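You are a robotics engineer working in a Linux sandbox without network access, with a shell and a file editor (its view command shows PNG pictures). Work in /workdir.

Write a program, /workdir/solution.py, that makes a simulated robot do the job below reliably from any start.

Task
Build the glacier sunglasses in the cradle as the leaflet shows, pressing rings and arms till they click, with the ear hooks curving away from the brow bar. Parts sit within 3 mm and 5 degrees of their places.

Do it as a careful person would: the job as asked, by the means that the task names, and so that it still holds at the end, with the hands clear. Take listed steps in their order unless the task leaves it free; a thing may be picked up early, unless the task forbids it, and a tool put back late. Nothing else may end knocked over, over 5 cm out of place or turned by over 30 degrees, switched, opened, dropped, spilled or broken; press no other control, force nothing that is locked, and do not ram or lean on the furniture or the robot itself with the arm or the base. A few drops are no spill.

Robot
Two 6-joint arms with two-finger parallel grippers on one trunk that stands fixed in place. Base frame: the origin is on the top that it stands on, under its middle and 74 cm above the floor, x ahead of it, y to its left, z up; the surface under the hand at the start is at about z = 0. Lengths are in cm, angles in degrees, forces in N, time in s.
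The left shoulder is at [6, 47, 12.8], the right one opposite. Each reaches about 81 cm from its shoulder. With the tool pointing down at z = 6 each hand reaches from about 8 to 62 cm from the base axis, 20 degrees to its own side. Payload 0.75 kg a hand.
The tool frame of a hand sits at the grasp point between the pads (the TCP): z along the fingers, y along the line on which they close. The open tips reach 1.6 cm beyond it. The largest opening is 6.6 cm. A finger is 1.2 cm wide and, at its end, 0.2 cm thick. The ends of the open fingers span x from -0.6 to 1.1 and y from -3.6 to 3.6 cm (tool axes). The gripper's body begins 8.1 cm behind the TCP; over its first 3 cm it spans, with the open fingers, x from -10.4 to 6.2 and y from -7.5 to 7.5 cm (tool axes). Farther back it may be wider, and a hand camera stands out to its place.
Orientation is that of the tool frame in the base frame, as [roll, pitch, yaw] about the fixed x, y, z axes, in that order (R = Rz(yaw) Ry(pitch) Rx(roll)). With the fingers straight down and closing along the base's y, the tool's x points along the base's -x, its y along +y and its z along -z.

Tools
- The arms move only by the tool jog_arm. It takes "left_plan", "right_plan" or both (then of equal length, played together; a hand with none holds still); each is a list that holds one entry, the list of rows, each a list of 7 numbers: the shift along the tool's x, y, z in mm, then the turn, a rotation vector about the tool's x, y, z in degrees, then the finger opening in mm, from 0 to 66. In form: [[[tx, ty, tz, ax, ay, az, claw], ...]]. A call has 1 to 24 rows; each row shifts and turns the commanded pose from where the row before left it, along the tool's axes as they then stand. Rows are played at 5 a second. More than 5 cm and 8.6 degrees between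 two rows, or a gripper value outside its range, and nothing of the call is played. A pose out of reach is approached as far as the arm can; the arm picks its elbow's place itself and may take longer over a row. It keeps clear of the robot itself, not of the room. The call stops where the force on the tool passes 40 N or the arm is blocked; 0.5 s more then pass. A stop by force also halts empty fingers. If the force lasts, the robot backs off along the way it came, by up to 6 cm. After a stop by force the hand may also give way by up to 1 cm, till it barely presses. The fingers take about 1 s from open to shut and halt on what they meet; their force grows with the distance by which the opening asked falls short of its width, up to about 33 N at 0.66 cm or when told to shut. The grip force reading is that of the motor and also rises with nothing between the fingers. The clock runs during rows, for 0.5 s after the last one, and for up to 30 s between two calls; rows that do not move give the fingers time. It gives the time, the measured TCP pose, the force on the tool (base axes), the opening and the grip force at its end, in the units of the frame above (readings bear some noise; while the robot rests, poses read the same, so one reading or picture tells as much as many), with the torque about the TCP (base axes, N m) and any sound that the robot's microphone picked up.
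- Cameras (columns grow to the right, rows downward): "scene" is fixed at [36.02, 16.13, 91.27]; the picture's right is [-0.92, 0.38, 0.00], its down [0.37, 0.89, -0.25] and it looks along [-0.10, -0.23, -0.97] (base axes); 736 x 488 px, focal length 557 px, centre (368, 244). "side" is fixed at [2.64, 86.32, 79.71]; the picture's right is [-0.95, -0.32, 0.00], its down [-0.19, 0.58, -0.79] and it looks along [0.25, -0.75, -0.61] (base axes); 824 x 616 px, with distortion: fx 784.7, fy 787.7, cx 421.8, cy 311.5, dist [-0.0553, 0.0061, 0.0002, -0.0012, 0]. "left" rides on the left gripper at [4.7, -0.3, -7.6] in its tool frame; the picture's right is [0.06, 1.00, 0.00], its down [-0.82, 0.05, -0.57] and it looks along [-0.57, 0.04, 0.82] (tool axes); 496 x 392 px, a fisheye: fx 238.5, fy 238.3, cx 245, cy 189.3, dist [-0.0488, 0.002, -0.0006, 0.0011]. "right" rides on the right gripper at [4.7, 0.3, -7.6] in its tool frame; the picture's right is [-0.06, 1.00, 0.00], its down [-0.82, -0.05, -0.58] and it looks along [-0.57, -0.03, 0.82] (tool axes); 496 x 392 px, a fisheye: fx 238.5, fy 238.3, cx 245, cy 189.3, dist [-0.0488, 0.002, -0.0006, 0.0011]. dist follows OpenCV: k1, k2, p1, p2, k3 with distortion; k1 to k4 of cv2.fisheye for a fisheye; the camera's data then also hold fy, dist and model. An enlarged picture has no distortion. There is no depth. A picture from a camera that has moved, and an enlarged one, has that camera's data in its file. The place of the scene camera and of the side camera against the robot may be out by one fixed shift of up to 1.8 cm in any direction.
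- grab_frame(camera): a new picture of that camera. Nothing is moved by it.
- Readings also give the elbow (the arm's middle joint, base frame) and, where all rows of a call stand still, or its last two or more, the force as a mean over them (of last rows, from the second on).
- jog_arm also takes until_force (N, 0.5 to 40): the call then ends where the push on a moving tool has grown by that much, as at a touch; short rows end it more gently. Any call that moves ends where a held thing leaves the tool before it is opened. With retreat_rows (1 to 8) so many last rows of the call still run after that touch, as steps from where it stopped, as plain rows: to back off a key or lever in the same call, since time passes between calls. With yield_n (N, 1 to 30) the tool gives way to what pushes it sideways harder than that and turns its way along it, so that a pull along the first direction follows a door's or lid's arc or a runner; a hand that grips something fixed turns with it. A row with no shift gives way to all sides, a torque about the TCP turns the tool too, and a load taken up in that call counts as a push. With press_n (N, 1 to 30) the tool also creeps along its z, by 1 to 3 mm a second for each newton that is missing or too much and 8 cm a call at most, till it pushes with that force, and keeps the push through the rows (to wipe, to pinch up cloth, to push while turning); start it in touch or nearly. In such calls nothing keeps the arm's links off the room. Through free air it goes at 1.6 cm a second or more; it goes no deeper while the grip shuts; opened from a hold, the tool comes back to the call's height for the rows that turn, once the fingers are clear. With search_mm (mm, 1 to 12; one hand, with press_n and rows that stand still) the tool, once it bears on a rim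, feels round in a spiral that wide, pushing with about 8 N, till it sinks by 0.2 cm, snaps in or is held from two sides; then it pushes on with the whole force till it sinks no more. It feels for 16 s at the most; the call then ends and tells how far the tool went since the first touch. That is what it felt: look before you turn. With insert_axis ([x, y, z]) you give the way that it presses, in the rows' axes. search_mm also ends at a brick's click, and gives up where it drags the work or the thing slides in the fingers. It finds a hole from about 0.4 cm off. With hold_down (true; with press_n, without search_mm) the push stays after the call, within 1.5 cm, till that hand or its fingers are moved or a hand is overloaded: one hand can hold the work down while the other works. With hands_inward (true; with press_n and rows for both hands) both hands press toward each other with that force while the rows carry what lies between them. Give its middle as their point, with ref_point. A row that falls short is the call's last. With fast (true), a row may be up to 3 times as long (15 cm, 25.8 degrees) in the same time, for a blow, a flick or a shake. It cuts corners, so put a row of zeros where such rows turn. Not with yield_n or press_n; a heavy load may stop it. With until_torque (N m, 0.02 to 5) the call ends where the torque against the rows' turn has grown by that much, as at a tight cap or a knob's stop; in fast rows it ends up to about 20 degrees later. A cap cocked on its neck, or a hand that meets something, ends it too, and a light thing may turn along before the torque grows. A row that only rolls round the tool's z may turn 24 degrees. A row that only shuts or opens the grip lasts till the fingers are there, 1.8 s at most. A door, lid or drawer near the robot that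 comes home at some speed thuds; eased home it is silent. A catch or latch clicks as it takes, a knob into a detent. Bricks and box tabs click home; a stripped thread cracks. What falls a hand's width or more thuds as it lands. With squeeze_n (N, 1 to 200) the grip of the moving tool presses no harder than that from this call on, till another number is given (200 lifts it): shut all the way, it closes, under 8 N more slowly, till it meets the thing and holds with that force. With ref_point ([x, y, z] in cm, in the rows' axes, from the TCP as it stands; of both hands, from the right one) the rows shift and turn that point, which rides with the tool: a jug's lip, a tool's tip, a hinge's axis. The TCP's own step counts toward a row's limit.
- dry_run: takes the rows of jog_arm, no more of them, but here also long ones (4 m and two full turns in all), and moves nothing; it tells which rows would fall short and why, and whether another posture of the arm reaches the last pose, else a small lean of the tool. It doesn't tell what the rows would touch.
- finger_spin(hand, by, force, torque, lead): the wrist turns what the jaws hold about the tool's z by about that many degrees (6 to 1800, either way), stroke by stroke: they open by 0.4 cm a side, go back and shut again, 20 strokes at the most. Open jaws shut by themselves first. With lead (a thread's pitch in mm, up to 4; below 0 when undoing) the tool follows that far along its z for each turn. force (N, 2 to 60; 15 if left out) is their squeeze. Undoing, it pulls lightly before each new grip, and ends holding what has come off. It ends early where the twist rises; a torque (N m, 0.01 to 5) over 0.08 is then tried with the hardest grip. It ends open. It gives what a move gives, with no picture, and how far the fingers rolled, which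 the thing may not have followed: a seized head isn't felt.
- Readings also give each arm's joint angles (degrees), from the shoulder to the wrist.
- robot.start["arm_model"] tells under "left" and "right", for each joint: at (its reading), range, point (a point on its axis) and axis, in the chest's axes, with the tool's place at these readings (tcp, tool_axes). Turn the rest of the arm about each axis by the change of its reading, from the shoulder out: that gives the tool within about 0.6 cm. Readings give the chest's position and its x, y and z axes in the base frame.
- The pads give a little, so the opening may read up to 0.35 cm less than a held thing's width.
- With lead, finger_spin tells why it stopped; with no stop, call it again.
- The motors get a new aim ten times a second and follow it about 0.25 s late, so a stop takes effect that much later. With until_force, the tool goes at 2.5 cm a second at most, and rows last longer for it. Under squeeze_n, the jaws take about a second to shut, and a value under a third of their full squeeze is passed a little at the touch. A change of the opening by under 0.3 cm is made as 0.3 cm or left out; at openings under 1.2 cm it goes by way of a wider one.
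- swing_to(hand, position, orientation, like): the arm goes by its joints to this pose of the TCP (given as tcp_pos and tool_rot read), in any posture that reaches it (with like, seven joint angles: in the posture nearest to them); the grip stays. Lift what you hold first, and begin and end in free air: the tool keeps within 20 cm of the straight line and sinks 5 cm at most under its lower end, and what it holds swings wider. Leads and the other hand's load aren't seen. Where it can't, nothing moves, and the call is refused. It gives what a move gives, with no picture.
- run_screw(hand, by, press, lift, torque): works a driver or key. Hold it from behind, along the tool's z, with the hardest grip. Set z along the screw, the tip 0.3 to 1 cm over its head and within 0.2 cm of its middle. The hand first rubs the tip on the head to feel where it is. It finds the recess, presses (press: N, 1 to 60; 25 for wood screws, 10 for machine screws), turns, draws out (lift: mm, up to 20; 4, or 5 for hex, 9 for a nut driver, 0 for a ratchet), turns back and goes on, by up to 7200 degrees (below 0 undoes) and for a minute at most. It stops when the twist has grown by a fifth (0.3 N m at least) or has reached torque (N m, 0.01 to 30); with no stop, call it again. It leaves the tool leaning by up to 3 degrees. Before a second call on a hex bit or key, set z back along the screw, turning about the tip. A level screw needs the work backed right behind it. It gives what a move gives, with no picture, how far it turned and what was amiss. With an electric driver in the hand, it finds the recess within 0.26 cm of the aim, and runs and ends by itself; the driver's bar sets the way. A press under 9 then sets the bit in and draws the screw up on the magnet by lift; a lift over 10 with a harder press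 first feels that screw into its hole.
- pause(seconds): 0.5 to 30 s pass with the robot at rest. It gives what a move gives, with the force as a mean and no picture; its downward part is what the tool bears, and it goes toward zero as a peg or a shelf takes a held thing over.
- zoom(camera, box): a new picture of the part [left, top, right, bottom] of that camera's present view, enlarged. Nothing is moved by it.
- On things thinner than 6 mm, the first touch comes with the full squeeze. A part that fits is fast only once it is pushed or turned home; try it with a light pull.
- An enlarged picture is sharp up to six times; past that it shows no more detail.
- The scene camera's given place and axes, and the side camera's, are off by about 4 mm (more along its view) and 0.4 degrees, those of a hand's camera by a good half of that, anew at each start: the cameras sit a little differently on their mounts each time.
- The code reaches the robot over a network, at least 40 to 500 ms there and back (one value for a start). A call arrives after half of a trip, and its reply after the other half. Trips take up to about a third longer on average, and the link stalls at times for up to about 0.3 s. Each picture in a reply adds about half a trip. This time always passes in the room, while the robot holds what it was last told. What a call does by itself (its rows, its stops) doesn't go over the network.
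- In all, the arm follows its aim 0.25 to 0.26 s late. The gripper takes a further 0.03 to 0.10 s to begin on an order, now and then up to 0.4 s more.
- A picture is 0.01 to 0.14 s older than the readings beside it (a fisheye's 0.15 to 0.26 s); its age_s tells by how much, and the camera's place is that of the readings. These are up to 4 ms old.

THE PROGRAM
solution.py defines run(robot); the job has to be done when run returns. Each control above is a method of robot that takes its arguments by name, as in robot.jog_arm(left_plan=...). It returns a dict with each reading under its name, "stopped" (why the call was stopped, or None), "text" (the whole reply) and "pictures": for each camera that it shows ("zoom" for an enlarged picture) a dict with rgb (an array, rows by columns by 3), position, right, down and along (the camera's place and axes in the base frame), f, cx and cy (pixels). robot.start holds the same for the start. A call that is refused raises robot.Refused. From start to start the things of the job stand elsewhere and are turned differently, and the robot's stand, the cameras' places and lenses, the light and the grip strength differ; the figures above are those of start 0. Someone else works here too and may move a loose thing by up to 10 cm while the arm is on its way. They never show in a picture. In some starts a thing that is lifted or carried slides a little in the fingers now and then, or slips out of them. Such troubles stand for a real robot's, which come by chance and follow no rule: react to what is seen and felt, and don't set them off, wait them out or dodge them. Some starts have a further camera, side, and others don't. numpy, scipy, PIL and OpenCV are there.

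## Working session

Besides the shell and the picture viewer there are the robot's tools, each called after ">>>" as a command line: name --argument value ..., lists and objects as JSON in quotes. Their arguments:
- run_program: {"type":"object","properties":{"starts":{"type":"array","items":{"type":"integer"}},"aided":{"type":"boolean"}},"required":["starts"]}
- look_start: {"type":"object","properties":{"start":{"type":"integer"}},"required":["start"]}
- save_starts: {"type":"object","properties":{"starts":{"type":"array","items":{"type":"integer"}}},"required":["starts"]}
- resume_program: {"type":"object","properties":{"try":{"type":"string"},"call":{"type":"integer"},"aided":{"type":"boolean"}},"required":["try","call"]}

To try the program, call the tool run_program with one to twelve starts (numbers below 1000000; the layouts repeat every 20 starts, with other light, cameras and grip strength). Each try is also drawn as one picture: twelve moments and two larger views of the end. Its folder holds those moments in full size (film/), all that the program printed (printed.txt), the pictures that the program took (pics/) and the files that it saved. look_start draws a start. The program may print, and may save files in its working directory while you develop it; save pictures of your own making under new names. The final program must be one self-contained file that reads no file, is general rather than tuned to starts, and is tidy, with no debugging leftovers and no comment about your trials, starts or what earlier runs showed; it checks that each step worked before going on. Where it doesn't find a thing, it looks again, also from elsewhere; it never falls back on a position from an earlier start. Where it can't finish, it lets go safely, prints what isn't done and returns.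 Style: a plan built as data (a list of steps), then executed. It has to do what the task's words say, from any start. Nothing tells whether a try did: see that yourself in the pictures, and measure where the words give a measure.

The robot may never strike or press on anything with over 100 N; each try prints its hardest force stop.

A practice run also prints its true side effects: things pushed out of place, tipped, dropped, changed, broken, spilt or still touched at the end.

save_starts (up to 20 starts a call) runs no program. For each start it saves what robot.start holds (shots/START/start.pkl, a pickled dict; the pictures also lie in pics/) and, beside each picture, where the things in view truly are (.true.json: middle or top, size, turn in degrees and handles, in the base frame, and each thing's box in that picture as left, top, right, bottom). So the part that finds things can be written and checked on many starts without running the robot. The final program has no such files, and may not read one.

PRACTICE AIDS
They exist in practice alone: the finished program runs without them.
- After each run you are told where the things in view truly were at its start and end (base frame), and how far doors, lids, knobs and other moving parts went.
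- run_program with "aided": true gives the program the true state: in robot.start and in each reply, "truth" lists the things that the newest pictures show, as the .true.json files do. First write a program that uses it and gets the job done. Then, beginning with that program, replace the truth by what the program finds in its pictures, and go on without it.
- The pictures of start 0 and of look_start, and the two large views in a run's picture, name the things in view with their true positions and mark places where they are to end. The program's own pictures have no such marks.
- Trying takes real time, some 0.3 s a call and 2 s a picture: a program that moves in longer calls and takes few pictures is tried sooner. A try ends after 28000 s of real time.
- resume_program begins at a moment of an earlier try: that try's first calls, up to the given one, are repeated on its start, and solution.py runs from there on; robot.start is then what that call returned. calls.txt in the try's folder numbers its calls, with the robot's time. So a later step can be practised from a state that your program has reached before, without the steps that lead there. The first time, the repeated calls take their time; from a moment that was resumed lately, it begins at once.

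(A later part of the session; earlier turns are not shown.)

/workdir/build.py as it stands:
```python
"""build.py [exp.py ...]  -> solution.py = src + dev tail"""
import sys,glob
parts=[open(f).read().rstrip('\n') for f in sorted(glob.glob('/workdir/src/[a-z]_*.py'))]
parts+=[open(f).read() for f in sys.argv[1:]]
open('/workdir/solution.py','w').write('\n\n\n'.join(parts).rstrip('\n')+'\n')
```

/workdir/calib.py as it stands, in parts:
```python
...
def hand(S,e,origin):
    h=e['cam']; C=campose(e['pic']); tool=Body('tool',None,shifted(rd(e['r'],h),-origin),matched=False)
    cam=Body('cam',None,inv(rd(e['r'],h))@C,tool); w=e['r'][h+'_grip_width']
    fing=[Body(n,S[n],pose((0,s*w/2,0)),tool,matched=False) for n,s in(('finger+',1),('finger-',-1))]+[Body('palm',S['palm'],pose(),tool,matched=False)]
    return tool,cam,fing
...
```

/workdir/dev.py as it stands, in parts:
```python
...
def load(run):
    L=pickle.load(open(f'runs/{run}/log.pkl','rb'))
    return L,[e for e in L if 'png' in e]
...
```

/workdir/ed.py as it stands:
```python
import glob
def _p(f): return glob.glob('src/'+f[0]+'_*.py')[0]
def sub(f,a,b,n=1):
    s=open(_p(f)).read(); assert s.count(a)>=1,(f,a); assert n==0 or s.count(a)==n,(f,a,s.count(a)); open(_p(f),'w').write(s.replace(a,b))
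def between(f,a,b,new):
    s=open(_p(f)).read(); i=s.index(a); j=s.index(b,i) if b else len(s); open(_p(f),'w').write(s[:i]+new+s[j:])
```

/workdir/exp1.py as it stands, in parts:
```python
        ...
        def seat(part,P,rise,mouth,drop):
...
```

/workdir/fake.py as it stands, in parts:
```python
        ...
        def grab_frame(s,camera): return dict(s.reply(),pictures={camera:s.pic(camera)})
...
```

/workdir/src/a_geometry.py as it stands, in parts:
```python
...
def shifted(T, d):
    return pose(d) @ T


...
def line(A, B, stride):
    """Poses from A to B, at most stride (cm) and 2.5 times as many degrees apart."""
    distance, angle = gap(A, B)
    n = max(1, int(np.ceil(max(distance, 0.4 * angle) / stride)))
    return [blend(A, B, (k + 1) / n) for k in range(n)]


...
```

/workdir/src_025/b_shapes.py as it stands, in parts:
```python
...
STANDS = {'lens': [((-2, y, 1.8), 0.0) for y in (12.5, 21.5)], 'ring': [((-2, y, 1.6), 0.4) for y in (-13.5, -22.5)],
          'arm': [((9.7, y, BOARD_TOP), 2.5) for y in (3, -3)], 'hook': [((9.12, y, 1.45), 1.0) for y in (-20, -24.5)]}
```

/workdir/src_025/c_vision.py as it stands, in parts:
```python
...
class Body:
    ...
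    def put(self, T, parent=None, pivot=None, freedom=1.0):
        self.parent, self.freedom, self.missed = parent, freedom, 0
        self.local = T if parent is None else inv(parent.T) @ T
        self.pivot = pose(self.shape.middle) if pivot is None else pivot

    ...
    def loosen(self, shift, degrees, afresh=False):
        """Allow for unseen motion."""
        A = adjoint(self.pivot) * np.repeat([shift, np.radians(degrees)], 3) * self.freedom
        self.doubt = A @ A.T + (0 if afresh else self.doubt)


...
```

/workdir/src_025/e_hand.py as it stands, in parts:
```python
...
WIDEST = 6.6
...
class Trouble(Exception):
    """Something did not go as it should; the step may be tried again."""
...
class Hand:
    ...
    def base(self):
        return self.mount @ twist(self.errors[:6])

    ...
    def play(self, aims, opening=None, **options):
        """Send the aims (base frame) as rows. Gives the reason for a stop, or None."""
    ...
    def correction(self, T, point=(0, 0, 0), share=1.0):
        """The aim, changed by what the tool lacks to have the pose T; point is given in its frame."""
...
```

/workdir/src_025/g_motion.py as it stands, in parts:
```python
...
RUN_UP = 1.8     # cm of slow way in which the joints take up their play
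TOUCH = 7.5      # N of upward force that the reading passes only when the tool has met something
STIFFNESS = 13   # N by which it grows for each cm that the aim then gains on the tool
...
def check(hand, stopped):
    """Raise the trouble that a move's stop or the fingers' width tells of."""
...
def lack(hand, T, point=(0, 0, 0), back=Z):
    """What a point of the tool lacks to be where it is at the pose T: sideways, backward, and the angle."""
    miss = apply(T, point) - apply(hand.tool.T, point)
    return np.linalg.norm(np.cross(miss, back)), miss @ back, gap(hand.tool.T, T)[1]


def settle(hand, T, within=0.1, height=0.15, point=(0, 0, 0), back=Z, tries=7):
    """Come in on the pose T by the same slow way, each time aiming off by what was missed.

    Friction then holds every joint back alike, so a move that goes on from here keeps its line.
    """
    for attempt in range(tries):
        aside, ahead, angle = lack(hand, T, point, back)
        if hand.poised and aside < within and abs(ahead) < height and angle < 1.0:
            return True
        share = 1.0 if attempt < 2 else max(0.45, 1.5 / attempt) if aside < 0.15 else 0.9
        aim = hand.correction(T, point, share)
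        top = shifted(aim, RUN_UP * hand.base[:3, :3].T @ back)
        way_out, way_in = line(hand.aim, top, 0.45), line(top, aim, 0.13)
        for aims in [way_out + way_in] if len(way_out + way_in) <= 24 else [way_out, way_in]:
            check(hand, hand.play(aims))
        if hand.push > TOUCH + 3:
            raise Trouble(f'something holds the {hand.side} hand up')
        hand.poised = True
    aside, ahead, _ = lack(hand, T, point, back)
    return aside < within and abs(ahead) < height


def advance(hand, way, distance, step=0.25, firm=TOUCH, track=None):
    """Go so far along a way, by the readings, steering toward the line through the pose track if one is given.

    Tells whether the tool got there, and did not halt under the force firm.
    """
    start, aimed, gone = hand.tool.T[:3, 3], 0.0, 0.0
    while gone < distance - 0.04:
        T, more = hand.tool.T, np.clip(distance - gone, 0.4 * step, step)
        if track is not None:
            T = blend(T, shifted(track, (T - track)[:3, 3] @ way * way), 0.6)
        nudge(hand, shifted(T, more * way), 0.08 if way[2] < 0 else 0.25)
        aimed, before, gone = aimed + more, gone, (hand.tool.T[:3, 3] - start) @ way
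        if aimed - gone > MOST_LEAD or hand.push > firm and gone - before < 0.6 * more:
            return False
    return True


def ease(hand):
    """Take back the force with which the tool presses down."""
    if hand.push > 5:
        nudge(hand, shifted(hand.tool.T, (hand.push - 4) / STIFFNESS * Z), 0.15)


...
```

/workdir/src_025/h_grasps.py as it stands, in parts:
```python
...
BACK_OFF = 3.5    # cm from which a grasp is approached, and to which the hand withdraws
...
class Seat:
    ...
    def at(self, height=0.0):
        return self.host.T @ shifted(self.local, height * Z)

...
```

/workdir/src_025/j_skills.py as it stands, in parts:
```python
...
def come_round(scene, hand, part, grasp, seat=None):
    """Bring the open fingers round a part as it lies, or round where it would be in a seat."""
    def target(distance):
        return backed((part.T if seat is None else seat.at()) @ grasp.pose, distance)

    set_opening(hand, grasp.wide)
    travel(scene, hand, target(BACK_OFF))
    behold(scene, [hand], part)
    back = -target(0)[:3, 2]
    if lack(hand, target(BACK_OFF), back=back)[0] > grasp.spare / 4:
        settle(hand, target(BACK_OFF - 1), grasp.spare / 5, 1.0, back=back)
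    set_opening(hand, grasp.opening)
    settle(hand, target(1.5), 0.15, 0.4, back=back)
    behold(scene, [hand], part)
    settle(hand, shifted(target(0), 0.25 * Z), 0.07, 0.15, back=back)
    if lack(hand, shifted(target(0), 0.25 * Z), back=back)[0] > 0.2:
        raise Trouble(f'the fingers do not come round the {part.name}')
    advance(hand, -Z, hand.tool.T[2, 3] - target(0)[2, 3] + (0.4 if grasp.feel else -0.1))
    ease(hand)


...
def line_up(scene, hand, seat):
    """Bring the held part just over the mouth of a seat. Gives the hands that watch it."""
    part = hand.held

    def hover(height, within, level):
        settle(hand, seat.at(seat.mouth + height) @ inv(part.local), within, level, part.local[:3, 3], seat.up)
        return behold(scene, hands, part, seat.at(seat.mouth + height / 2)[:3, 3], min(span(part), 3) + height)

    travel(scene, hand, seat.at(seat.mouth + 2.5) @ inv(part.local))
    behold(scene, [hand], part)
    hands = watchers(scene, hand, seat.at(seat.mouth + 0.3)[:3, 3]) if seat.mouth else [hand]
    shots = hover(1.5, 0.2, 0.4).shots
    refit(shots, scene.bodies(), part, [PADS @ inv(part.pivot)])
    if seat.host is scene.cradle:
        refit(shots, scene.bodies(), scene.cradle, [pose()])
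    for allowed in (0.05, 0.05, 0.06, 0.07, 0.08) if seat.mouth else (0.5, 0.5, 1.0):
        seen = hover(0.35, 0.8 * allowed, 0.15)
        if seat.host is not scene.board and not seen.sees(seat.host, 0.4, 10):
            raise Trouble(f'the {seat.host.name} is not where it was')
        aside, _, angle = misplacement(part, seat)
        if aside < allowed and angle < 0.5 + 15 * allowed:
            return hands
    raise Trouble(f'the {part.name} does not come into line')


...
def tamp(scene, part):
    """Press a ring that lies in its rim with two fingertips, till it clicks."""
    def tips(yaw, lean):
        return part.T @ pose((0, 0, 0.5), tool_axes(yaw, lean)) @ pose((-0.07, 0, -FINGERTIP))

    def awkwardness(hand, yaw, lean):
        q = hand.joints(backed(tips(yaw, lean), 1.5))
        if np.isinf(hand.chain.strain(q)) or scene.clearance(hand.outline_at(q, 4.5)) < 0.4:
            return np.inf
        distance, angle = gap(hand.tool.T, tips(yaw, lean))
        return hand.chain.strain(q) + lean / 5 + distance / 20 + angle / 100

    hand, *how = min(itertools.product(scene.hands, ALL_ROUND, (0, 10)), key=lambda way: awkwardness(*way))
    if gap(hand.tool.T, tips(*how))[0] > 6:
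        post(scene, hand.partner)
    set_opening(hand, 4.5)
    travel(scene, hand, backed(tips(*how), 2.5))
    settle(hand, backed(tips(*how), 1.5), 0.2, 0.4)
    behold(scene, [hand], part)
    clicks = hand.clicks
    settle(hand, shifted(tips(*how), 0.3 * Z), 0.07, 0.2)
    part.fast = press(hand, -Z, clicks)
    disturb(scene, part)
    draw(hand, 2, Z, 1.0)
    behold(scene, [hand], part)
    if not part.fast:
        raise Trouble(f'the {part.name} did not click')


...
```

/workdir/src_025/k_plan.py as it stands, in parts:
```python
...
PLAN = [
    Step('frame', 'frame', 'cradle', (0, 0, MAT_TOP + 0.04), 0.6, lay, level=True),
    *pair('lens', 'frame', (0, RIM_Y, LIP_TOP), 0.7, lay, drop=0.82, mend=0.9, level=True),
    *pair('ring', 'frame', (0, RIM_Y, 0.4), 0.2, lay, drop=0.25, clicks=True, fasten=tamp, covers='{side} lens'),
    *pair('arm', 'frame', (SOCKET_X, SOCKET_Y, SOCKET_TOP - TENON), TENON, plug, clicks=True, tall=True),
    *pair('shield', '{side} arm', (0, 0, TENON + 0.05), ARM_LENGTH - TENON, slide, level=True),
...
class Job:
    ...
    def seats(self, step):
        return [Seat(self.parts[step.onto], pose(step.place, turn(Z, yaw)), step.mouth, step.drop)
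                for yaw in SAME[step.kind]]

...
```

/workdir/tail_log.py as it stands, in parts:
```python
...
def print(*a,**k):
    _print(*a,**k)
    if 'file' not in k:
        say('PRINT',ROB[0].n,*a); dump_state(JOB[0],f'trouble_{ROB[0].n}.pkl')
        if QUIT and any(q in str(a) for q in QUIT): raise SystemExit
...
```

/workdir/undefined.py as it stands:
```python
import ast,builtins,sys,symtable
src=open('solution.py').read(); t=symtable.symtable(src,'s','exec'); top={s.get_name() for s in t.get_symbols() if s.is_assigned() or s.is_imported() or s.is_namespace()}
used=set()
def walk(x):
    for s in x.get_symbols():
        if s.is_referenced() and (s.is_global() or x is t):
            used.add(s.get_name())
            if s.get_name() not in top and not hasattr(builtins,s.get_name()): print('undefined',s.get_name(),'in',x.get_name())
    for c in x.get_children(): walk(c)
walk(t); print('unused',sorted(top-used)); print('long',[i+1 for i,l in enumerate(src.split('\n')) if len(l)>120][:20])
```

>>> run_program --starts '[0,1,4,6,9,10]' --aided true

```text
start 0: the program ran to its end; ended at 1715 s after 876 calls; force stops 0; side effects: none; picture: runs/031_start0/film.png
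truly, at the start (base frame, cm): glacier frame middle [41.5, 16.2, 2.1], turned -90.0 degrees; dark lens middle [31.0, 21.2, 1.9], turned -90.0 degrees; side shield middle [40.8, -8.0, 2.1], turned -126.0 degrees; ear hook middle [41.1, -20.3, 3.7], turned -90.0 degrees; dark lens middle [31.0, 12.2, 1.9], turned -90.0 degrees; side shield middle [38.8, -12.8, 2.1], turned 121.0 degrees; ear hook middle [41.1, -24.8, 3.7], turned -90.0 degrees; lens ring middle [31.0, -13.8, 1.9], turned -90.0 degrees; temple arm middle [42.7, 2.8, 6.4], turned -90.0 degrees; lens ring middle [31.0, -22.8, 1.9], turned -90.0 degrees; temple arm middle [42.7, -3.2, 6.4], turned -90.0 degrees; frame cradle middle [33.0, -0.3, 1.9], turned -90.0 degrees; small parts board middle [35.5, -0.3, 1.7], turned -90.0 degrees; glacier sunglasses leaflet middle [59.2, 1.2, 13.3], turned -93.0 degrees
truly, at the end (base frame, cm): glacier frame middle [41.5, 16.2, 2.1], turned -90.0 degrees; dark lens middle [31.0, 21.2, 1.9], turned -90.0 degrees; side shield middle [40.8, -8.0, 2.1], turned -126.0 degrees; ear hook middle [41.1, -20.3, 3.7], turned -90.0 degrees; dark lens middle [31.0, 12.2, 1.9], turned -90.0 degrees; side shield middle [38.8, -12.8, 2.1], turned 121.0 degrees; ear hook middle [41.1, -24.8, 3.7], turned -90.0 degrees; lens ring middle [31.0, -13.8, 1.9], turned -90.0 degrees; temple arm middle [42.7, 2.8, 6.4], turned -90.0 degrees; lens ring middle [31.0, -22.8, 1.9], turned -90.0 degrees; temple arm middle [42.7, -3.2, 6.4], turned -90.0 degrees; purple t-shirt middle [38.3, 58.3, 4.8], its own corners (two of the hem, then the upper outer ends) [[37.4, 67.7, 0.8], [40.1, 57.3, 0.6], [25.3, 66.4, 1.6], [44.2, 65.2, 0.5]], the middle of its top edge [35.0, 47.3, 0.9],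 12% lying open; frame cradle middle [33.0, -0.3, 1.9], turned -90.0 degrees; orange cloth middle [35.6, -57.7, 2.0], its own corners [[30.0, -52.7, 0.1], [26.5, -59.2, 0.8], [45.3, -60.9, 0.1], [40.4, -48.5, 0.1]], 23% lying open; laundry tray middle [36.0, 57.5, 2.5], turned 180.0 degrees; small parts board middle [35.5, -0.3, 1.7], turned -90.0 degrees

start 1: the program ran to its end; ended at 1752 s after 874 calls; force stops 0; side effects: none; picture: runs/031_start1/film.png
truly, at the start (base frame, cm): glacier frame middle [39.2, 21.7, 2.2], turned -34.0 degrees; dark lens middle [31.0, 26.2, 1.9], turned -90.0 degrees; side shield middle [41.9, 3.8, 2.1], turned 92.0 degrees; ear hook middle [41.1, -15.3, 3.7], turned -90.0 degrees; dark lens middle [31.0, 17.2, 1.9], turned -90.0 degrees; side shield middle [41.5, -10.3, 2.1], turned -90.0 degrees; ear hook middle [41.1, -19.8, 3.7], turned -90.0 degrees; lens ring middle [31.0, -8.8, 1.9], turned -90.0 degrees; temple arm middle [42.7, 7.8, 6.4], turned -90.0 degrees; lens ring middle [31.0, -17.8, 1.9], turned -90.0 degrees; temple arm middle [42.7, 1.8, 6.4], turned -90.0 degrees; frame cradle middle [33.0, 4.7, 1.9], turned -90.0 degrees; small parts board middle [35.5, 4.7, 1.7], turned -90.0 degrees; glacier sunglasses leaflet middle [59.6, 9.5, 13.3], turned -91.0 degrees; purple t-shirt middle [38.2, 63.3, 4.8], its own corners (two of the hem, then the upper outer ends) [[37.4, 72.7, 0.8], [40.1, 62.3, 0.6], [25.3, 71.4, 1.6], [44.2, 70.3, 0.5]], the middle of its top edge [35.0, 52.3, 0.9], 12% lying open
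truly, at the end (base frame, cm): glacier frame middle [39.2, 21.7, 2.2], turned -34.0 degrees; dark lens middle [31.0, 26.2, 1.9], turned -90.0 degrees; side shield middle [41.9, 3.8, 2.1], turned 92.0 degrees; ear hook middle [41.1, -15.3, 3.7], turned -90.0 degrees; dark lens middle [31.0, 17.2, 1.9], turned -90.0 degrees; side shield middle [41.5, -10.3, 2.1], turned -90.0 degrees; ear hook middle [41.1, -19.8, 3.7], turned -90.0 degrees; lens ring middle [31.0, -8.8, 1.9], turned -90.0 degrees; temple arm middle [42.7, 7.8, 6.4], turned -90.0 degrees; lens ring middle [31.0, -17.8, 1.9], turned -90.0 degrees; temple arm middle [42.7, 1.8, 6.4], turned -90.0 degrees; orange cloth middle [35.7, -52.7, 2.0], its own corners [[30.0, -47.7, 0.1], [26.6, -54.2, 0.8], [45.3, -55.8, 0.1], [40.5, -43.5, 0.1]], 23% lying open; frame cradle middle [33.0, 4.7, 1.9], turned -90.0 degrees; purple t-shirt middle [38.2, 63.3, 4.8], its own corners (two of the hem, then the upper outer ends) [[37.4, 72.7, 0.8], [40.1, 62.3, 0.6], [25.3, 71.4, 1.6], [44.2, 70.3, 0.5]], the middle of its top edge [35.0, 52.3, 0.9], 12% lying open; laundry tray middle [36.0, 62.5, 2.5], turned -180.0 degrees; small parts board middle [35.5, 4.7, 1.7], turned -90.0 degrees

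start 4: the program ran to its end; ended at 1808 s after 827 calls; force stops 0; side effects: none; picture: runs/031_start4/film.png
truly, at the start (base frame, cm): glacier frame middle [41.3, 23.1, 2.1], turned -105.0 degrees; dark lens middle [31.0, 26.2, 1.9], turned -90.0 degrees; side shield middle [46.6, -3.7, 1.5], turned -11.0 degrees; ear hook middle [41.1, -15.3, 3.7], turned -90.0 degrees; dark lens middle [31.0, 17.2, 1.9], turned -90.0 degrees; side shield middle [40.3, -9.0, 2.1], turned 71.0 degrees; ear hook middle [41.1, -19.8, 3.7], turned -90.0 degrees; lens ring middle [31.0, -8.8, 1.9], turned -90.0 degrees; temple arm middle [42.7, 7.8, 6.4], turned -90.0 degrees; lens ring middle [31.0, -17.8, 1.9], turned -90.0 degrees; temple arm middle [42.7, 1.8, 6.4], turned -90.0 degrees; frame cradle middle [33.0, 4.7, 1.9], turned -90.0 degrees; small parts board middle [35.5, 4.7, 1.7], turned -90.0 degrees; glacier sunglasses leaflet middle [59.8, 1.8, 13.3], turned -87.0 degrees
truly, at the end (base frame, cm): glacier frame middle [41.3, 23.1, 2.1], turned -105.0 degrees; dark lens middle [31.0, 26.2, 1.9], turned -90.0 degrees; side shield middle [46.6, -3.7, 1.5], turned -11.0 degrees; ear hook middle [41.1, -15.3, 3.7], turned -90.0 degrees; dark lens middle [31.0, 17.2, 1.9], turned -90.0 degrees; side shield middle [40.3, -9.0, 2.1], turned 71.0 degrees; ear hook middle [41.1, -19.8, 3.7], turned -90.0 degrees; lens ring middle [31.0, -8.8, 1.9], turned -90.0 degrees; temple arm middle [42.7, 7.8, 6.4], turned -90.0 degrees; lens ring middle [31.0, -17.8, 1.9], turned -90.0 degrees; temple arm middle [42.7, 1.8, 6.4], turned -90.0 degrees; purple t-shirt middle [38.2, 63.3, 4.8], its own corners (two of the hem, then the upper outer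 ends) [[37.4, 72.7, 0.8], [40.1, 62.3, 0.6], [25.3, 71.4, 1.6], [44.2, 70.3, 0.5]], the middle of its top edge [35.0, 52.3, 0.9], 12% lying open; orange cloth middle [35.7, -52.7, 2.0], its own corners [[30.0, -47.7, 0.1], [26.6, -54.2, 0.8], [45.3, -55.8, 0.1], [40.5, -43.5, 0.1]], 23% lying open; frame cradle middle [33.0, 4.7, 1.9], turned -90.0 degrees; laundry tray middle [36.0, 62.5, 2.5], turned -180.0 degrees; small parts board middle [35.5, 4.7, 1.7], turned -90.0 degrees
there is no free way for the right hand

start 6: the program ran to its end; ended at 1716 s after 856 calls; force stops 0; side effects: none; picture: runs/031_start6/film.png
truly, at the start (base frame, cm): glacier frame middle [40.5, 16.5, 1.9], turned 68.0 degrees; dark lens middle [31.0, 16.2, 1.9], turned -90.0 degrees; side shield middle [40.7, -13.8, 2.1], turned 150.0 degrees; ear hook middle [41.1, -25.3, 3.7], turned -90.0 degrees; dark lens middle [31.0, 7.2, 1.9], turned -90.0 degrees; side shield middle [45.4, -20.7, 2.1], turned 41.0 degrees; ear hook middle [41.1, -29.8, 3.7], turned -90.0 degrees; lens ring middle [31.0, -18.8, 1.9], turned -90.0 degrees; temple arm middle [42.7, -2.2, 6.4], turned -90.0 degrees; lens ring middle [31.0, -27.8, 1.9], turned -90.0 degrees; temple arm middle [42.7, -8.2, 6.4], turned -90.0 degrees; frame cradle middle [33.0, -5.3, 1.9], turned -90.0 degrees; small parts board middle [35.5, -5.3, 1.7], turned -90.0 degrees; glacier sunglasses leaflet middle [59.3, -4.9, 13.3], turned -91.0 degrees
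truly, at the end (base frame, cm): glacier frame middle [40.5, 16.5, 1.9], turned 68.0 degrees; dark lens middle [31.0, 16.2, 1.9], turned -90.0 degrees; side shield middle [40.7, -13.8, 2.1], turned 150.0 degrees; ear hook middle [41.1, -25.3, 3.7], turned -90.0 degrees; dark lens middle [31.0, 7.2, 1.9], turned -90.0 degrees; side shield middle [45.4, -20.7, 2.1], turned 41.0 degrees; ear hook middle [41.1, -29.8, 3.7], turned -90.0 degrees; lens ring middle [31.0, -18.8, 1.9], turned -90.0 degrees; temple arm middle [42.7, -2.2, 6.4], turned -90.0 degrees; lens ring middle [31.0, -27.8, 1.9], turned -90.0 degrees; temple arm middle [42.7, -8.2, 6.4], turned -90.0 degrees; orange cloth middle [35.6, -62.7, 2.0], its own corners [[30.0, -57.7, 0.1], [26.5, -64.2, 0.8], [45.3, -65.9, 0.1], [40.4, -53.5, 0.1]], 23% lying open; frame cradle middle [33.0, -5.3, 1.9], turned -90.0 degrees; purple t-shirt middle [38.3, 53.3, 4.8], its own corners (two of the hem, then the upper outer ends) [[37.4, 62.7, 0.8], [40.1, 52.3, 0.6], [25.3, 61.4, 1.6], [44.2, 60.2, 0.5]], the middle of its top edge [35.0, 42.3, 0.9], 12% lying open; laundry tray middle [36.0, 52.5, 2.5], turned 180.0 degrees; small parts board middle [35.5, -5.3, 1.7], turned -90.0 degrees
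there is no free way for the left hand
there is no free way for the left hand
there is no free way for the left hand
there is no free way for the left hand
there is no free way for the left hand
there is no free way for the left hand

start 9: the program ran to its end; ended at 1756 s after 889 calls; force stops 0; side effects: none; picture: runs/031_start9/film.png
truly, at the start (base frame, cm): glacier frame middle [41.5, 21.2, 2.1], turned -90.0 degrees; dark lens middle [31.0, 26.2, 1.9], turned -90.0 degrees; side shield middle [41.5, -5.3, 2.1], turned -90.0 degrees; ear hook middle [41.1, -15.3, 3.7], turned -90.0 degrees; dark lens middle [31.0, 17.2, 1.9], turned -90.0 degrees; side shield middle [41.2, -2.5, 2.1], turned 98.0 degrees; ear hook middle [41.1, -19.8, 3.7], turned -90.0 degrees; lens ring middle [31.0, -8.8, 1.9], turned -90.0 degrees; temple arm middle [42.7, 7.8, 6.4], turned -90.0 degrees; lens ring middle [31.0, -17.8, 1.9], turned -90.0 degrees; temple arm middle [42.7, 1.8, 6.4], turned -90.0 degrees; frame cradle middle [33.0, 4.7, 1.9], turned -90.0 degrees; small parts board middle [35.5, 4.7, 1.7], turned -90.0 degrees; glacier sunglasses leaflet middle [59.0, 1.2, 13.3], turned -88.0 degrees; purple t-shirt middle [38.2, 63.3, 4.8], its own corners (two of the hem, then the upper outer ends) [[37.4, 72.7, 0.8], [40.1, 62.3, 0.6], [25.3, 71.4, 1.6], [44.2, 70.3, 0.5]], the middle of its top edge [35.0, 52.3, 0.9], 12% lying open
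truly, at the end (base frame, cm): glacier frame middle [41.5, 21.2, 2.1], turned -90.0 degrees; dark lens middle [31.0, 26.2, 1.9], turned -90.0 degrees; side shield middle [41.5, -5.3, 2.1], turned -90.0 degrees; ear hook middle [41.1, -15.3, 3.7], turned -90.0 degrees; dark lens middle [31.0, 17.2, 1.9], turned -90.0 degrees; side shield middle [41.2, -2.5, 2.1], turned 98.0 degrees; ear hook middle [41.1, -19.8, 3.7], turned -90.0 degrees; lens ring middle [31.0, -8.8, 1.9], turned -90.0 degrees; temple arm middle [42.7, 7.8, 6.4], turned -90.0 degrees; lens ring middle [31.0, -17.8, 1.9], turned -90.0 degrees; temple arm middle [42.7, 1.8, 6.4], turned -90.0 degrees; orange cloth middle [35.7, -52.7, 2.0], its own corners [[30.0, -47.7, 0.1], [26.6, -54.2, 0.8], [45.3, -55.8, 0.1], [40.5, -43.5, 0.1]], 23% lying open; frame cradle middle [33.0, 4.7, 1.9], turned -90.0 degrees; purple t-shirt middle [38.2, 63.3, 4.8], its own corners (two of the hem, then the upper outer ends) [[37.4, 72.7, 0.8], [40.1, 62.3, 0.6], [25.3, 71.4, 1.6], [44.2, 70.3, 0.5]], the middle of its top edge [35.0, 52.3, 0.9], 12% lying open; laundry tray middle [36.0, 62.5, 2.5], turned -180.0 degrees; small parts board middle [35.5, 4.7, 1.7], turned -90.0 degrees

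start 10: the program ran to its end; ended at 1720 s after 839 calls; force stops 0; side effects: none; picture: runs/031_start10/film.png
truly, at the start (base frame, cm): glacier frame middle [41.5, 16.2, 2.1], turned -90.0 degrees; dark lens middle [31.0, 21.2, 1.9], turned -90.0 degrees; side shield middle [39.4, -11.1, 2.1], turned 178.0 degrees; ear hook middle [41.1, -20.3, 3.7], turned -90.0 degrees; dark lens middle [31.0, 12.2, 1.9], turned -90.0 degrees; side shield middle [44.8, -16.8, 2.1], turned -12.0 degrees; ear hook middle [41.1, -24.8, 3.7], turned -90.0 degrees; lens ring middle [31.0, -13.8, 1.9], turned -90.0 degrees; temple arm middle [42.7, 2.8, 6.4], turned -90.0 degrees; lens ring middle [31.0, -22.8, 1.9], turned -90.0 degrees; temple arm middle [42.7, -3.2, 6.4], turned -90.0 degrees; frame cradle middle [33.0, -0.3, 1.9], turned -90.0 degrees; small parts board middle [35.5, -0.3, 1.7], turned -90.0 degrees; glacier sunglasses leaflet middle [59.0, 4.5, 13.3], turned -89.0 degrees
truly, at the end (base frame, cm): glacier frame middle [41.5, 16.2, 2.1], turned -90.0 degrees; dark lens middle [31.0, 21.2, 1.9], turned -90.0 degrees; side shield middle [39.4, -11.1, 2.1], turned 178.0 degrees; ear hook middle [41.1, -20.3, 3.7], turned -90.0 degrees; dark lens middle [31.0, 12.2, 1.9], turned -90.0 degrees; side shield middle [44.8, -16.8, 2.1], turned -12.0 degrees; ear hook middle [41.1, -24.8, 3.7], turned -90.0 degrees; lens ring middle [31.0, -13.8, 1.9], turned -90.0 degrees; temple arm middle [42.7, 2.8, 6.4], turned -90.0 degrees; lens ring middle [31.0, -22.8, 1.9], turned -90.0 degrees; temple arm middle [42.7, -3.2, 6.4], turned -90.0 degrees; purple t-shirt middle [38.2, 58.3, 4.8], its own corners (two of the hem, then the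 upper outer ends) [[37.4, 67.7, 0.8], [40.1, 57.3, 0.6], [25.3, 66.4, 1.6], [44.2, 65.3, 0.5]], the middle of its top edge [35.0, 47.3, 0.9], 12% lying open; frame cradle middle [33.0, -0.3, 1.9], turned -90.0 degrees; orange cloth middle [35.7, -57.7, 2.0], its own corners [[30.0, -52.7, 0.1], [26.6, -59.2, 0.8], [45.3, -60.8, 0.1], [40.5, -48.5, 0.1]], 23% lying open; laundry tray middle [36.0, 57.5, 2.5], turned -180.0 degrees; small parts board middle [35.5, -0.3, 1.7], turned -90.0 degrees
there is no free way for the right hand
there is no free way for the right hand
```

```bash
cd /workdir && cat > an62.py <<'EOF'
import glob,pickle,numpy as np,sys
np.set_printoptions(precision=3,suppress=True,linewidth=160)
D=sum((pickle.load(open(f,'rb')) for f in glob.glob(f'runs/{sys.argv[1]}_start*/exp.pkl')),[])
for kind in ('low','high',None):
  print(kind)
  for k in sorted({d['k'] for d in D}):
    S=[d for d in D if d['k']==k and kind in (None,d['kind'])]
    n=np.array([len(d['r1']) for d in S]); ok=np.mean([d['ok'] for d in S])
    low=np.array([min(min(a[2],b[2]) for a,b,*_ in d['r1']) for d in S if d['r1']])
    P=[p for d in S for p in d['r1'][1:]]
    lat=np.array([np.hypot(*p[1][:2]) for p in P]); z=np.array([p[1][2] for p in P]); z0=np.array([p[0][2] for p in P])
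    A=np.array([np.hypot(*d['a'][:2]) for d in S if d['ok']]); B=np.array([np.hypot(*d['b'][:2]) for d in S if d['ok']])
    print(f" V{k} n={len(S)} ok {ok:.2f} passes {n.mean():.1f} t {np.mean([d['t'] for d in S]):.0f} calls {np.mean([p[2] for p in P]):.1f} low",np.sort(low)[:4],'lat',np.percentile(lat,[25,50,90]),'z0 sd %.2f z sd %.2f'%(z0.std(),z.std()),'A',np.percentile(A,[50,90,100]),'B',np.percentile(B,[50,90,100]))
EOF
python an62.py 031
```

```text
low
 V0 n=37 ok 0.65 passes 5.1 t 30 calls 0.0 low [-0.512 -0.479 -0.464 -0.443] lat [0.043 0.07  0.129] z0 sd 0.21 z sd 0.21 A [0.046 0.093 0.126] B [0.05  0.087 0.121]
 V1 n=37 ok 0.81 passes 3.9 t 38 calls 2.2 low [-0.263 -0.227 -0.212 -0.203] lat [0.041 0.07  0.114] z0 sd 0.20 z sd 0.07 A [0.052 0.077 0.189] B [0.068 0.114 0.147]
 V2 n=37 ok 0.81 passes 3.9 t 42 calls 2.3 low [-0.336 -0.271 -0.233 -0.229] lat [0.044 0.067 0.123] z0 sd 0.20 z sd 0.07 A [0.052 0.076 0.127] B [0.057 0.122 0.156]
 V3 n=37 ok 0.73 passes 4.4 t 39 calls 1.6 low [-0.403 -0.388 -0.283 -0.283] lat [0.044 0.062 0.116] z0 sd 0.21 z sd 0.08 A [0.045 0.094 0.162] B [0.054 0.096 0.16 ]
high
 V0 n=20 ok 0.75 passes 3.9 t 24 calls 0.0 low [-0.501 -0.372 -0.346 -0.285] lat [0.035 0.055 0.106] z0 sd 0.27 z sd 0.27 A [0.034 0.056 0.12 ] B [0.057 0.09  0.096]
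 V1 n=22 ok 1.00 passes 3.0 t 28 calls 2.7 low [-0.401 -0.325 -0.29  -0.259] lat [0.027 0.044 0.086] z0 sd 0.23 z sd 0.09 A [0.041 0.081 0.104] B [0.038 0.058 0.139]
 V2 n=20 ok 0.95 passes 4.0 t 39 calls 2.6 low [-0.41  -0.305 -0.262 -0.256] lat [0.037 0.053 0.105] z0 sd 0.22 z sd 0.10 A [0.044 0.078 0.084] B [0.044 0.094 0.112]
 V3 n=21 ok 0.86 passes 3.7 t 31 calls 1.7 low [-0.391 -0.312 -0.236 -0.221] lat [0.033 0.059 0.106] z0 sd 0.33 z sd 0.09 A [0.052 0.068 0.121] B [0.038 0.076 0.136]
None
 V0 n=57 ok 0.68 passes 4.7 t 28 calls 0.0 low [-0.512 -0.501 -0.479 -0.464] lat [0.04  0.063 0.124] z0 sd 0.24 z sd 0.24 A [0.037 0.092 0.126] B [0.051 0.091 0.121]
 V1 n=59 ok 0.88 passes 3.6 t 34 calls 2.4 low [-0.401 -0.325 -0.29  -0.263] lat [0.034 0.062 0.103] z0 sd 0.24 z sd 0.08 A [0.045 0.081 0.189] B [0.046 0.109 0.147]
 V2 n=57 ok 0.86 passes 3.9 t 41 calls 2.4 low [-0.41  -0.336 -0.305 -0.271] lat [0.04  0.061 0.118] z0 sd 0.23 z sd 0.08 A [0.051 0.078 0.127] B [0.046 0.109 0.156]
 V3 n=58 ok 0.78 passes 4.1 t 36 calls 1.6 low [-0.403 -0.391 -0.388 -0.312] lat [0.04  0.06  0.112] z0 sd 0.29 z sd 0.09 A [0.047 0.084 0.162] B [0.052 0.09  0.16 ]
```

```bash
cd /workdir && cat >> an62.py <<'EOF'
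for k in sorted({d['k'] for d in D}):
    S=[d for d in D if d['k']==k and d['r1']]
    low=np.array([min(min(a[2],b[2]) for a,b,*_ in d['r1']) for d in S])
    print(k,'below',[(t,int((low<t).sum())) for t in (-.2,-.25,-.3,-.35,-.45)])
    if k==1:
        for d in sorted(S,key=lambda d:min(b[2] for a,b,*_ in d['r1']))[:8]: print('  ',d['kind'],d['side'],d['l'],' '.join('(%.2f>%.2f n%d)'%(a[2],b[2],n) for a,b,n,_ in d['r1']))
    P=[p for d in S for p in d['r1']]
    print('   after advance z pct',np.percentile([p[1][2] for p in P],[0,1,5,25,50,75,100]),'pass end',np.percentile([p[0][2] for p in P],[0,1,5,25,50,75,100]))
EOF
python an62.py 031 | tail -18
```

```text
 V2 n=57 ok 0.86 passes 3.9 t 41 calls 2.4 low [-0.41  -0.336 -0.305 -0.271] lat [0.04  0.061 0.118] z0 sd 0.23 z sd 0.08 A [0.051 0.078 0.127] B [0.046 0.109 0.156]
 V3 n=58 ok 0.78 passes 4.1 t 36 calls 1.6 low [-0.403 -0.391 -0.388 -0.312] lat [0.04  0.06  0.112] z0 sd 0.29 z sd 0.09 A [0.047 0.084 0.162] B [0.052 0.09  0.16 ]
0 below [(-0.2, 29), (-0.25, 21), (-0.3, 15), (-0.35, 10), (-0.45, 4)]
   after advance z pct [-0.512 -0.48  -0.33  -0.142 -0.02   0.103  1.025] pass end [-0.512 -0.48  -0.33  -0.142 -0.02   0.103  1.025]
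1 below [(-0.2, 10), (-0.25, 6), (-0.3, 2), (-0.35, 1), (-0.45, 0)]
   high right 40 (-0.40>-0.40 n0) (0.11>-0.01 n3) (0.42>-0.26 n2) (0.81>-0.22 n2) (0.96>0.03 n3)
   high left 28 (0.60>-0.18 n3) (0.64>-0.32 n3) (0.78>-0.18 n3) (0.67>-0.09 n3)
   high left 28 (-0.29>-0.29 n0) (0.43>-0.05 n3) (0.82>0.04 n2) (0.44>-0.10 n2) (0.70>0.01 n4)
   low left 0 (0.38>-0.04 n3) (0.25>0.01 n1) (0.57>-0.13 n2) (0.29>-0.26 n3) (0.06>0.02 n2)
   high left 28 (0.52>-0.02 n4) (1.03>-0.26 n5) (0.94>-0.10 n4)
   high left 0 (0.31>-0.10 n3) (0.55>-0.25 n6) (0.41>0.03 n3) (0.35>-0.01 n3)
   low right 12 (0.96>-0.23 n6) (0.57>-0.12 n3) (0.38>-0.05 n2) (0.22>-0.10 n1)
   high right 0 (0.45>-0.11 n2) (0.91>-0.05 n3) (0.54>-0.21 n3) (0.58>0.03 n2) (1.03>-0.03 n3) (0.59>0.03 n2)
   after advance z pct [-0.401 -0.288 -0.208 -0.091 -0.029  0.007  0.041] pass end [-0.401 -0.117 -0.006  0.218  0.376  0.544  1.609]
2 below [(-0.2, 11), (-0.25, 6), (-0.3, 3), (-0.35, 1), (-0.45, 0)]
   after advance z pct [-0.41  -0.329 -0.229 -0.08  -0.033  0.005  0.04 ] pass end [-0.336 -0.21   0.036  0.227  0.382  0.503  1.464]
3 below [(-0.2, 15), (-0.25, 7), (-0.3, 4), (-0.35, 3), (-0.45, 0)]
   after advance z pct [-0.403 -0.359 -0.237 -0.127 -0.057  0.004  0.04 ] pass end [-0.149 -0.084  0.032  0.263  0.419  0.545  1.908]
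```

```bash
cd /workdir && python - <<'EOF'
from ed import *
between('g','def settle(','def advance(','')
sub('g','''def ease(hand):''','''def settle(hand, T, within, point=(0, 0, 0), back=Z):
    """Come in on the pose T by the same slow way, each time aiming off by what was missed.

    Friction then holds every joint back alike, so a move that goes on from here keeps its line.
    """
    for attempt in range(7):
        aside, ahead, angle = lack(hand, T, point, back)
        if hand.poised and aside < within and abs(ahead) < 0.3 and angle < 1.0:
            return
        share = 1.0 if attempt < 2 else max(0.45, 1.5 / attempt) if aside < 0.15 else 0.9
        aim = hand.correction(T, point, share)
        top, near = (shifted(aim, distance * hand.base[:3, :3].T @ back) for distance in (RUN_UP, LAST_BIT))
        way_out, way_in = line(hand.aim, top, 0.45), line(top, near, 0.13)
        for aims in [way_out + way_in] if len(way_out + way_in) <= 24 else [way_out, way_in]:
            check(hand, hand.play(aims))
        advance(hand, -back, -lack(hand, T, point, back)[1])
        if hand.push > TOUCH + 3:
            raise Trouble(f'something holds the {hand.side} hand up')
        hand.poised = True


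def ease(hand):''')
sub('g','''TOUCH = 7.5 ''','''LAST_BIT = 0.45  # cm of it that are gone by the readings, so as not to overshoot
TOUCH = 7.5 ''')
sub('j','settle(hand, target(BACK_OFF - 1), grasp.spare / 5, 1.0, back=back)','settle(hand, target(BACK_OFF - 1), grasp.spare / 5, back=back)')
sub('j','settle(hand, target(1.5), 0.15, 0.4, back=back)','settle(hand, target(1.5), 0.15, back=back)')
sub('j','0.25 * Z), 0.07, 0.15, back=back)','0.25 * Z), 0.07, back=back)')
sub('j','def hover(height, within, level):','def hover(height, within):')
sub('j','within, level, part.local','within, part.local')
sub('j','hover(1.5, 0.2, 0.4)','hover(1.5, 0.2)')
sub('j','hover(0.35, 0.8 * allowed, 0.15)','hover(0.35, 0.8 * allowed)')
sub('j','1.5), 0.2, 0.4)','1.5), 0.2)')
sub('j','0.3 * Z), 0.07, 0.2)','0.3 * Z), 0.07)')
EOF
grep -n "settle(\|hover(" src/*.py; python build.py && python undefined.py; cat fake.py | head -60
```

```text
src/g_motion.py:129:def settle(hand, T, within, point=(0, 0, 0), back=Z):
src/j_skills.py:50:        settle(hand, target(BACK_OFF - 1), grasp.spare / 5, back=back)
src/j_skills.py:52:    settle(hand, target(1.5), 0.15, back=back)
src/j_skills.py:54:    settle(hand, shifted(target(0), 0.25 * Z), 0.07, back=back)
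src/j_skills.py:143:    def hover(height, within):
src/j_skills.py:144:        settle(hand, seat.at(seat.mouth + height) @ inv(part.local), within, part.local[:3, 3], seat.up)
src/j_skills.py:150:    shots = hover(1.5, 0.2).shots
src/j_skills.py:155:        seen = hover(0.35, 0.8 * allowed)
src/j_skills.py:228:    settle(hand, backed(tips(*how), 1.5), 0.2)
src/j_skills.py:231:    settle(hand, shifted(tips(*how), 0.3 * Z), 0.07)
unused ['ARM_NIPS', 'HOOK_NIPS', 'run']
long []
"""kinematics-only stand-in for the robot; vision is stubbed"""
import sys,os,pickle,json,numpy as np,time
def setup(G,st):
    class Fake:
        Refused=Exception
        def __init__(s):
            s.start=pickle.load(open(f'/workdir/shots/{st}/start.pkl','rb')); s.t=0
            tr=[]
            for c in ('left','right','scene','side'):
                f=f'/workdir/shots/{st}/pics/000_{c}.true.json'
                if os.path.exists(f): tr+=[t for t in json.load(open(f))['things'] if not any(t['name']==u['name'] and t['centre']==u['centre'] for u in tr)]
            s.start['truth']=tr; s.T={h:G['read_pose'](s.start,h) for h in('left','right')}; s.w={h:6.6 for h in s.T}
            s.cam={h:G['inv'](s.T[h])@G['camera_pose'](s.start['pictures'][h]) for h in s.T}; s.pics=0; s.ch={h:G['Chain'](s.start,h) for h in s.T}; s.q={h:np.radians(s.start[h+'_joint angles'])[G['JOINTS']] for h in s.T}
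        def reply(s):
            r=dict(stopped=None,text='heard: snap',t=s.t,pictures={})
            for h,T in s.T.items():
                r.update({h+'_tcp_pos':T[:3,3].tolist(),h+'_tool_rot':G['Rotation'].from_matrix(T[:3,:3]).as_euler('xyz',degrees=True).tolist(),h+'_grip_width':s.w[h],h+'_ft_force':[0,0,0],h+'_grip_force':0,h+'_joint angles':np.insert(np.degrees(s.q[h]),2,0)})
            return r
        def jog_arm(s,**kw):
            for h in s.T:
                for row in kw.get(h+'_plan',[[]])[0]:
                    assert np.linalg.norm(row[:3])<=50 and np.linalg.norm(row[3:6])<=8.6,row
                    s.T[h]=s.T[h]@G['twist'](np.r_[np.array(row[:3])/10,np.radians(row[3:6])]); s.w[h]=row[6]/10; s.t+=.2; q=s.ch[h].inverse(s.T[h],s.q[h]); s.q[h]=s.q[h] if q is None else q
            s.t+=.7; return s.reply()
        def pause(s,seconds): s.t+=seconds; return s.reply()
        def pic(s,h):
            C=s.T[h]@s.cam[h]; s.pics+=1; return dict(s.start['pictures'][h],position=C[:3,3],right=C[:3,0],down=C[:3,1],along=C[:3,2])
        def grab_frame(s,camera): return dict(s.reply(),pictures={camera:s.pic(camera)})
        def zoom(s,camera,box): return dict(pictures={'zoom':s.pic(camera)})
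    def fit(shots,bodies,free,**kw): return G['Fit']({b:100 for b in bodies if b.matched},{b:100 for b in bodies if b.matched},shots,[])
    G['fit']=fit
    return Fake()
if __name__=='__main__':
    G={'__name__':'sol'}; import types; m=types.ModuleType('sol'); sys.modules['sol']=m; G=m.__dict__
    exec(compile(open('/workdir/solution.py').read(),'/workdir/solution.py','exec'),G)
    os.makedirs('/tmp/fake',exist_ok=True); os.chdir('/tmp/fake'); r=setup(G,int(sys.argv[1])); t=time.time(); G['run'](r); print('sim t',r.t,'pics',r.pics,'cpu',time.time()-t)
```

```bash
cd /workdir && cat probe.py; sed -n 560,612p runs/026_start8668/calls.txt | tr '\n' ';'; sed -n 1,30p src/d_chain.py
```

```text
def run(robot):
    s=robot.start
    print('t',s['t'],s['right_tcp_pos'],s['right_tool_rot'],s['right_ft_force'],s['right_grip_width'],s.get('stopped'),[l for l in s['text'].split('\n') if 'heard' in l or 'leant' in l])
    r=robot.grab_frame(camera='left')
    for t in r['truth']:
        if t['name'] in('glacier frame','lens ring'): print(t['name'],t['centre'],t['yaw'],t.get('tilt'))
560 943.9 s zoom;561 948.6 s jog_arm;562 949.5 s jog_arm;563 950.6 s pause;564 950.6 s grab_frame;565 952.4 s pause;566 952.5 s grab_frame;567 952.6 s zoom;568 987.0 s jog_arm;569 988.0 s jog_arm;570 990.4 s jog_arm;571 991.3 s jog_arm;572 992.4 s pause;573 992.5 s grab_frame;574 992.5 s grab_frame;575 1001.0 s jog_arm;576 1001.9 s jog_arm;577 1004.5 s jog_arm;578 1005.5 s jog_arm;579 1006.5 s pause;580 1006.6 s grab_frame;581 1006.7 s grab_frame;582 1017.1 s jog_arm;583 1018.1 s jog_arm;584 1020.5 s jog_arm;585 1021.5 s jog_arm;586 1022.5 s pause;587 1022.6 s grab_frame;588 1022.7 s grab_frame;589 1031.3 s jog_arm;590 1032.3 s jog_arm;591 1034.9 s jog_arm;592 1035.9 s jog_arm;593 1036.9 s pause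;594 1037.0 s grab_frame;595 1037.1 s grab_frame;596 1046.3 s pause;597 1047.9 s jog_arm;598 1048.9 s jog_arm;599 1052.2 s jog_arm;600 1053.1 s jog_arm;601 1054.2 s pause;602 1054.2 s grab_frame;603 1055.5 s pause;604 1055.5 s grab_frame;605 1055.6 s zoom;606 1059.1 s jog_arm;607 1060.1 s jog_arm;608 1061.2 s pause;609 1061.2 s grab_frame;610 1062.4 s pause;611 1062.5 s grab_frame;612 1062.6 s zoom;# ---------------------------------------------------------------------------
# Kinematics of one arm
# ---------------------------------------------------------------------------

JOINTS = [0, 1, 3, 4, 5, 6]    # waist, shoulder, elbow, forearm roll, wrist pitch, wrist roll


class Chain:
    """Joint angles (radians) to the tool's pose in the base frame, and back."""

    def __init__(self, start, side):
        model, chest = start['arm_model'][side], np.array(start['chest position'])
        self.zero = np.radians(model['at'])[JOINTS]
        self.limits = np.radians(model['range'])[JOINTS]
        self.points = np.array(model['point'])[JOINTS] + chest
        self.axes = unit(np.array(model['axis'])[JOINTS])
        self.tool = pose(np.array(model['tcp']) + chest, nearest_rotation(np.array(model['tool_axes']).T))
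        self.wrist = apply(inv(self.tool), self.points[4])
        self.span = sum(np.linalg.norm(self.points[a] - self.points[b]) for a, b in ((1, 2), (2, 4)))

    def links(self, q):
        """How far each link has moved from where the model gives it."""
        T, moved = pose(), []
        for point, axis, angle in zip(self.points, self.axes, q - self.zero):
            R = rot(axis * angle)
            T = T @ pose(point - R @ point, R)
            moved.append(T)
        return np.array(moved)

    def forward(self, q):
```

```bash
cd /workdir && cat > cfg_pin.py <<'EOF'
TMAX=7000; STOP='left shield'
_i2=Job.__init__
def init2(self,robot):
    s0=pickle.load(open('/workdir/shots/8668/start.pkl','rb')); st=dict(s0); st.update(robot.start)
    st['arm_model']=s0['arm_model']; st['chest position']=s0['chest position']
    st['pictures']={h:robot.grab_frame(camera=h)['pictures'][h] for h in('left','right')}
    robot.start=st; _i2(self,robot)
    for h in self.scene.hands: h.aim=shifted(h.aim,.5*Z)
    for h in self.scene.hands: h.play([h.aim]*2,WIDEST)
Job.__init__=init2
_sv=Job.survey
def survey(self):
    keep=dict(STANDS)
    for k in('lens','ring'): del STANDS[k]
    try: _sv(self)
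    finally: STANDS.update(keep)
    sc=self.scene
    for step,part in list(zip(PLAN,sc.stock))[:5]:
        self.parts[step.name]=part; seat=self.seats(step)[0]
        part.put(seat.at(),seat.host); part.loosen(.05,1,afresh=True); part.fast=step.clicks; sc.parts.append(part)
    self.parts['frame'].missed=2
Job.survey=survey
EOF
python build.py tail_dev.py tail_log.py cfg_pin.py && python -c "import solution"
```

```text
(no output)
```

>>> resume_program --try "026_start8668" --call 595 --aided true

```text
start 8668: the program ran to its end; ended at 1807 s after 501 calls; force stops 0; side effects: none; picture: runs/032_start8668/film.png
truly, at the start (base frame, cm): glacier frame middle [40.5, 20.7, 2.0], turned -105.0 degrees; dark lens middle [31.0, 21.2, 1.9], turned -90.0 degrees; side shield middle [45.4, -3.2, 2.1], turned 172.0 degrees; ear hook middle [41.1, -20.3, 3.7], turned -90.0 degrees; dark lens middle [31.0, 12.2, 1.9], turned -90.0 degrees; side shield middle [42.2, -12.6, 2.1], turned -109.0 degrees; ear hook middle [41.1, -24.8, 3.7], turned -90.0 degrees; lens ring middle [31.0, -13.8, 1.9], turned -90.0 degrees; temple arm middle [42.7, 2.8, 6.4], turned -90.0 degrees; lens ring middle [31.0, -22.8, 1.9], turned -90.0 degrees; temple arm middle [42.7, -3.2, 6.4], turned -90.0 degrees; frame cradle middle [33.0, -0.3, 1.9], turned -90.0 degrees; small parts board middle [35.5, -0.3, 1.7], turned -90.0 degrees; glacier sunglasses leaflet middle [58.9, 4.4, 13.3], turned -90.0 degrees
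truly, at the end (base frame, cm): glacier frame middle [32.9, -0.5, 3.2], turned -91.0 degrees; dark lens middle [32.9, -4.1, 2.9], turned -94.0 degrees; side shield middle [45.1, -3.5, 2.1], turned 172.0 degrees; ear hook middle [40.7, -20.5, 3.7], turned -90.0 degrees; dark lens middle [33.0, 3.1, 2.9], turned -88.0 degrees; side shield middle [41.9, -12.8, 2.1], turned -109.0 degrees; ear hook middle [40.7, -25.0, 3.7], turned -90.0 degrees; lens ring middle [33.0, 3.1, 3.3], turned -92.0 degrees; temple arm middle [33.8, 6.5, 8.8], turned -90.0 degrees; lens ring middle [32.8, -4.1, 3.3], turned -92.0 degrees; temple arm middle [33.6, -7.6, 8.8], turned -92.0 degrees; frame cradle middle [32.8, -0.5, 1.9], turned -90.0 degrees; small parts board middle [35.2, -0.5, 1.7], turned -90.0 degrees; glacier sunglasses leaflet middle [58.9, 4.4, 13.3], turned -90.0 degrees
```

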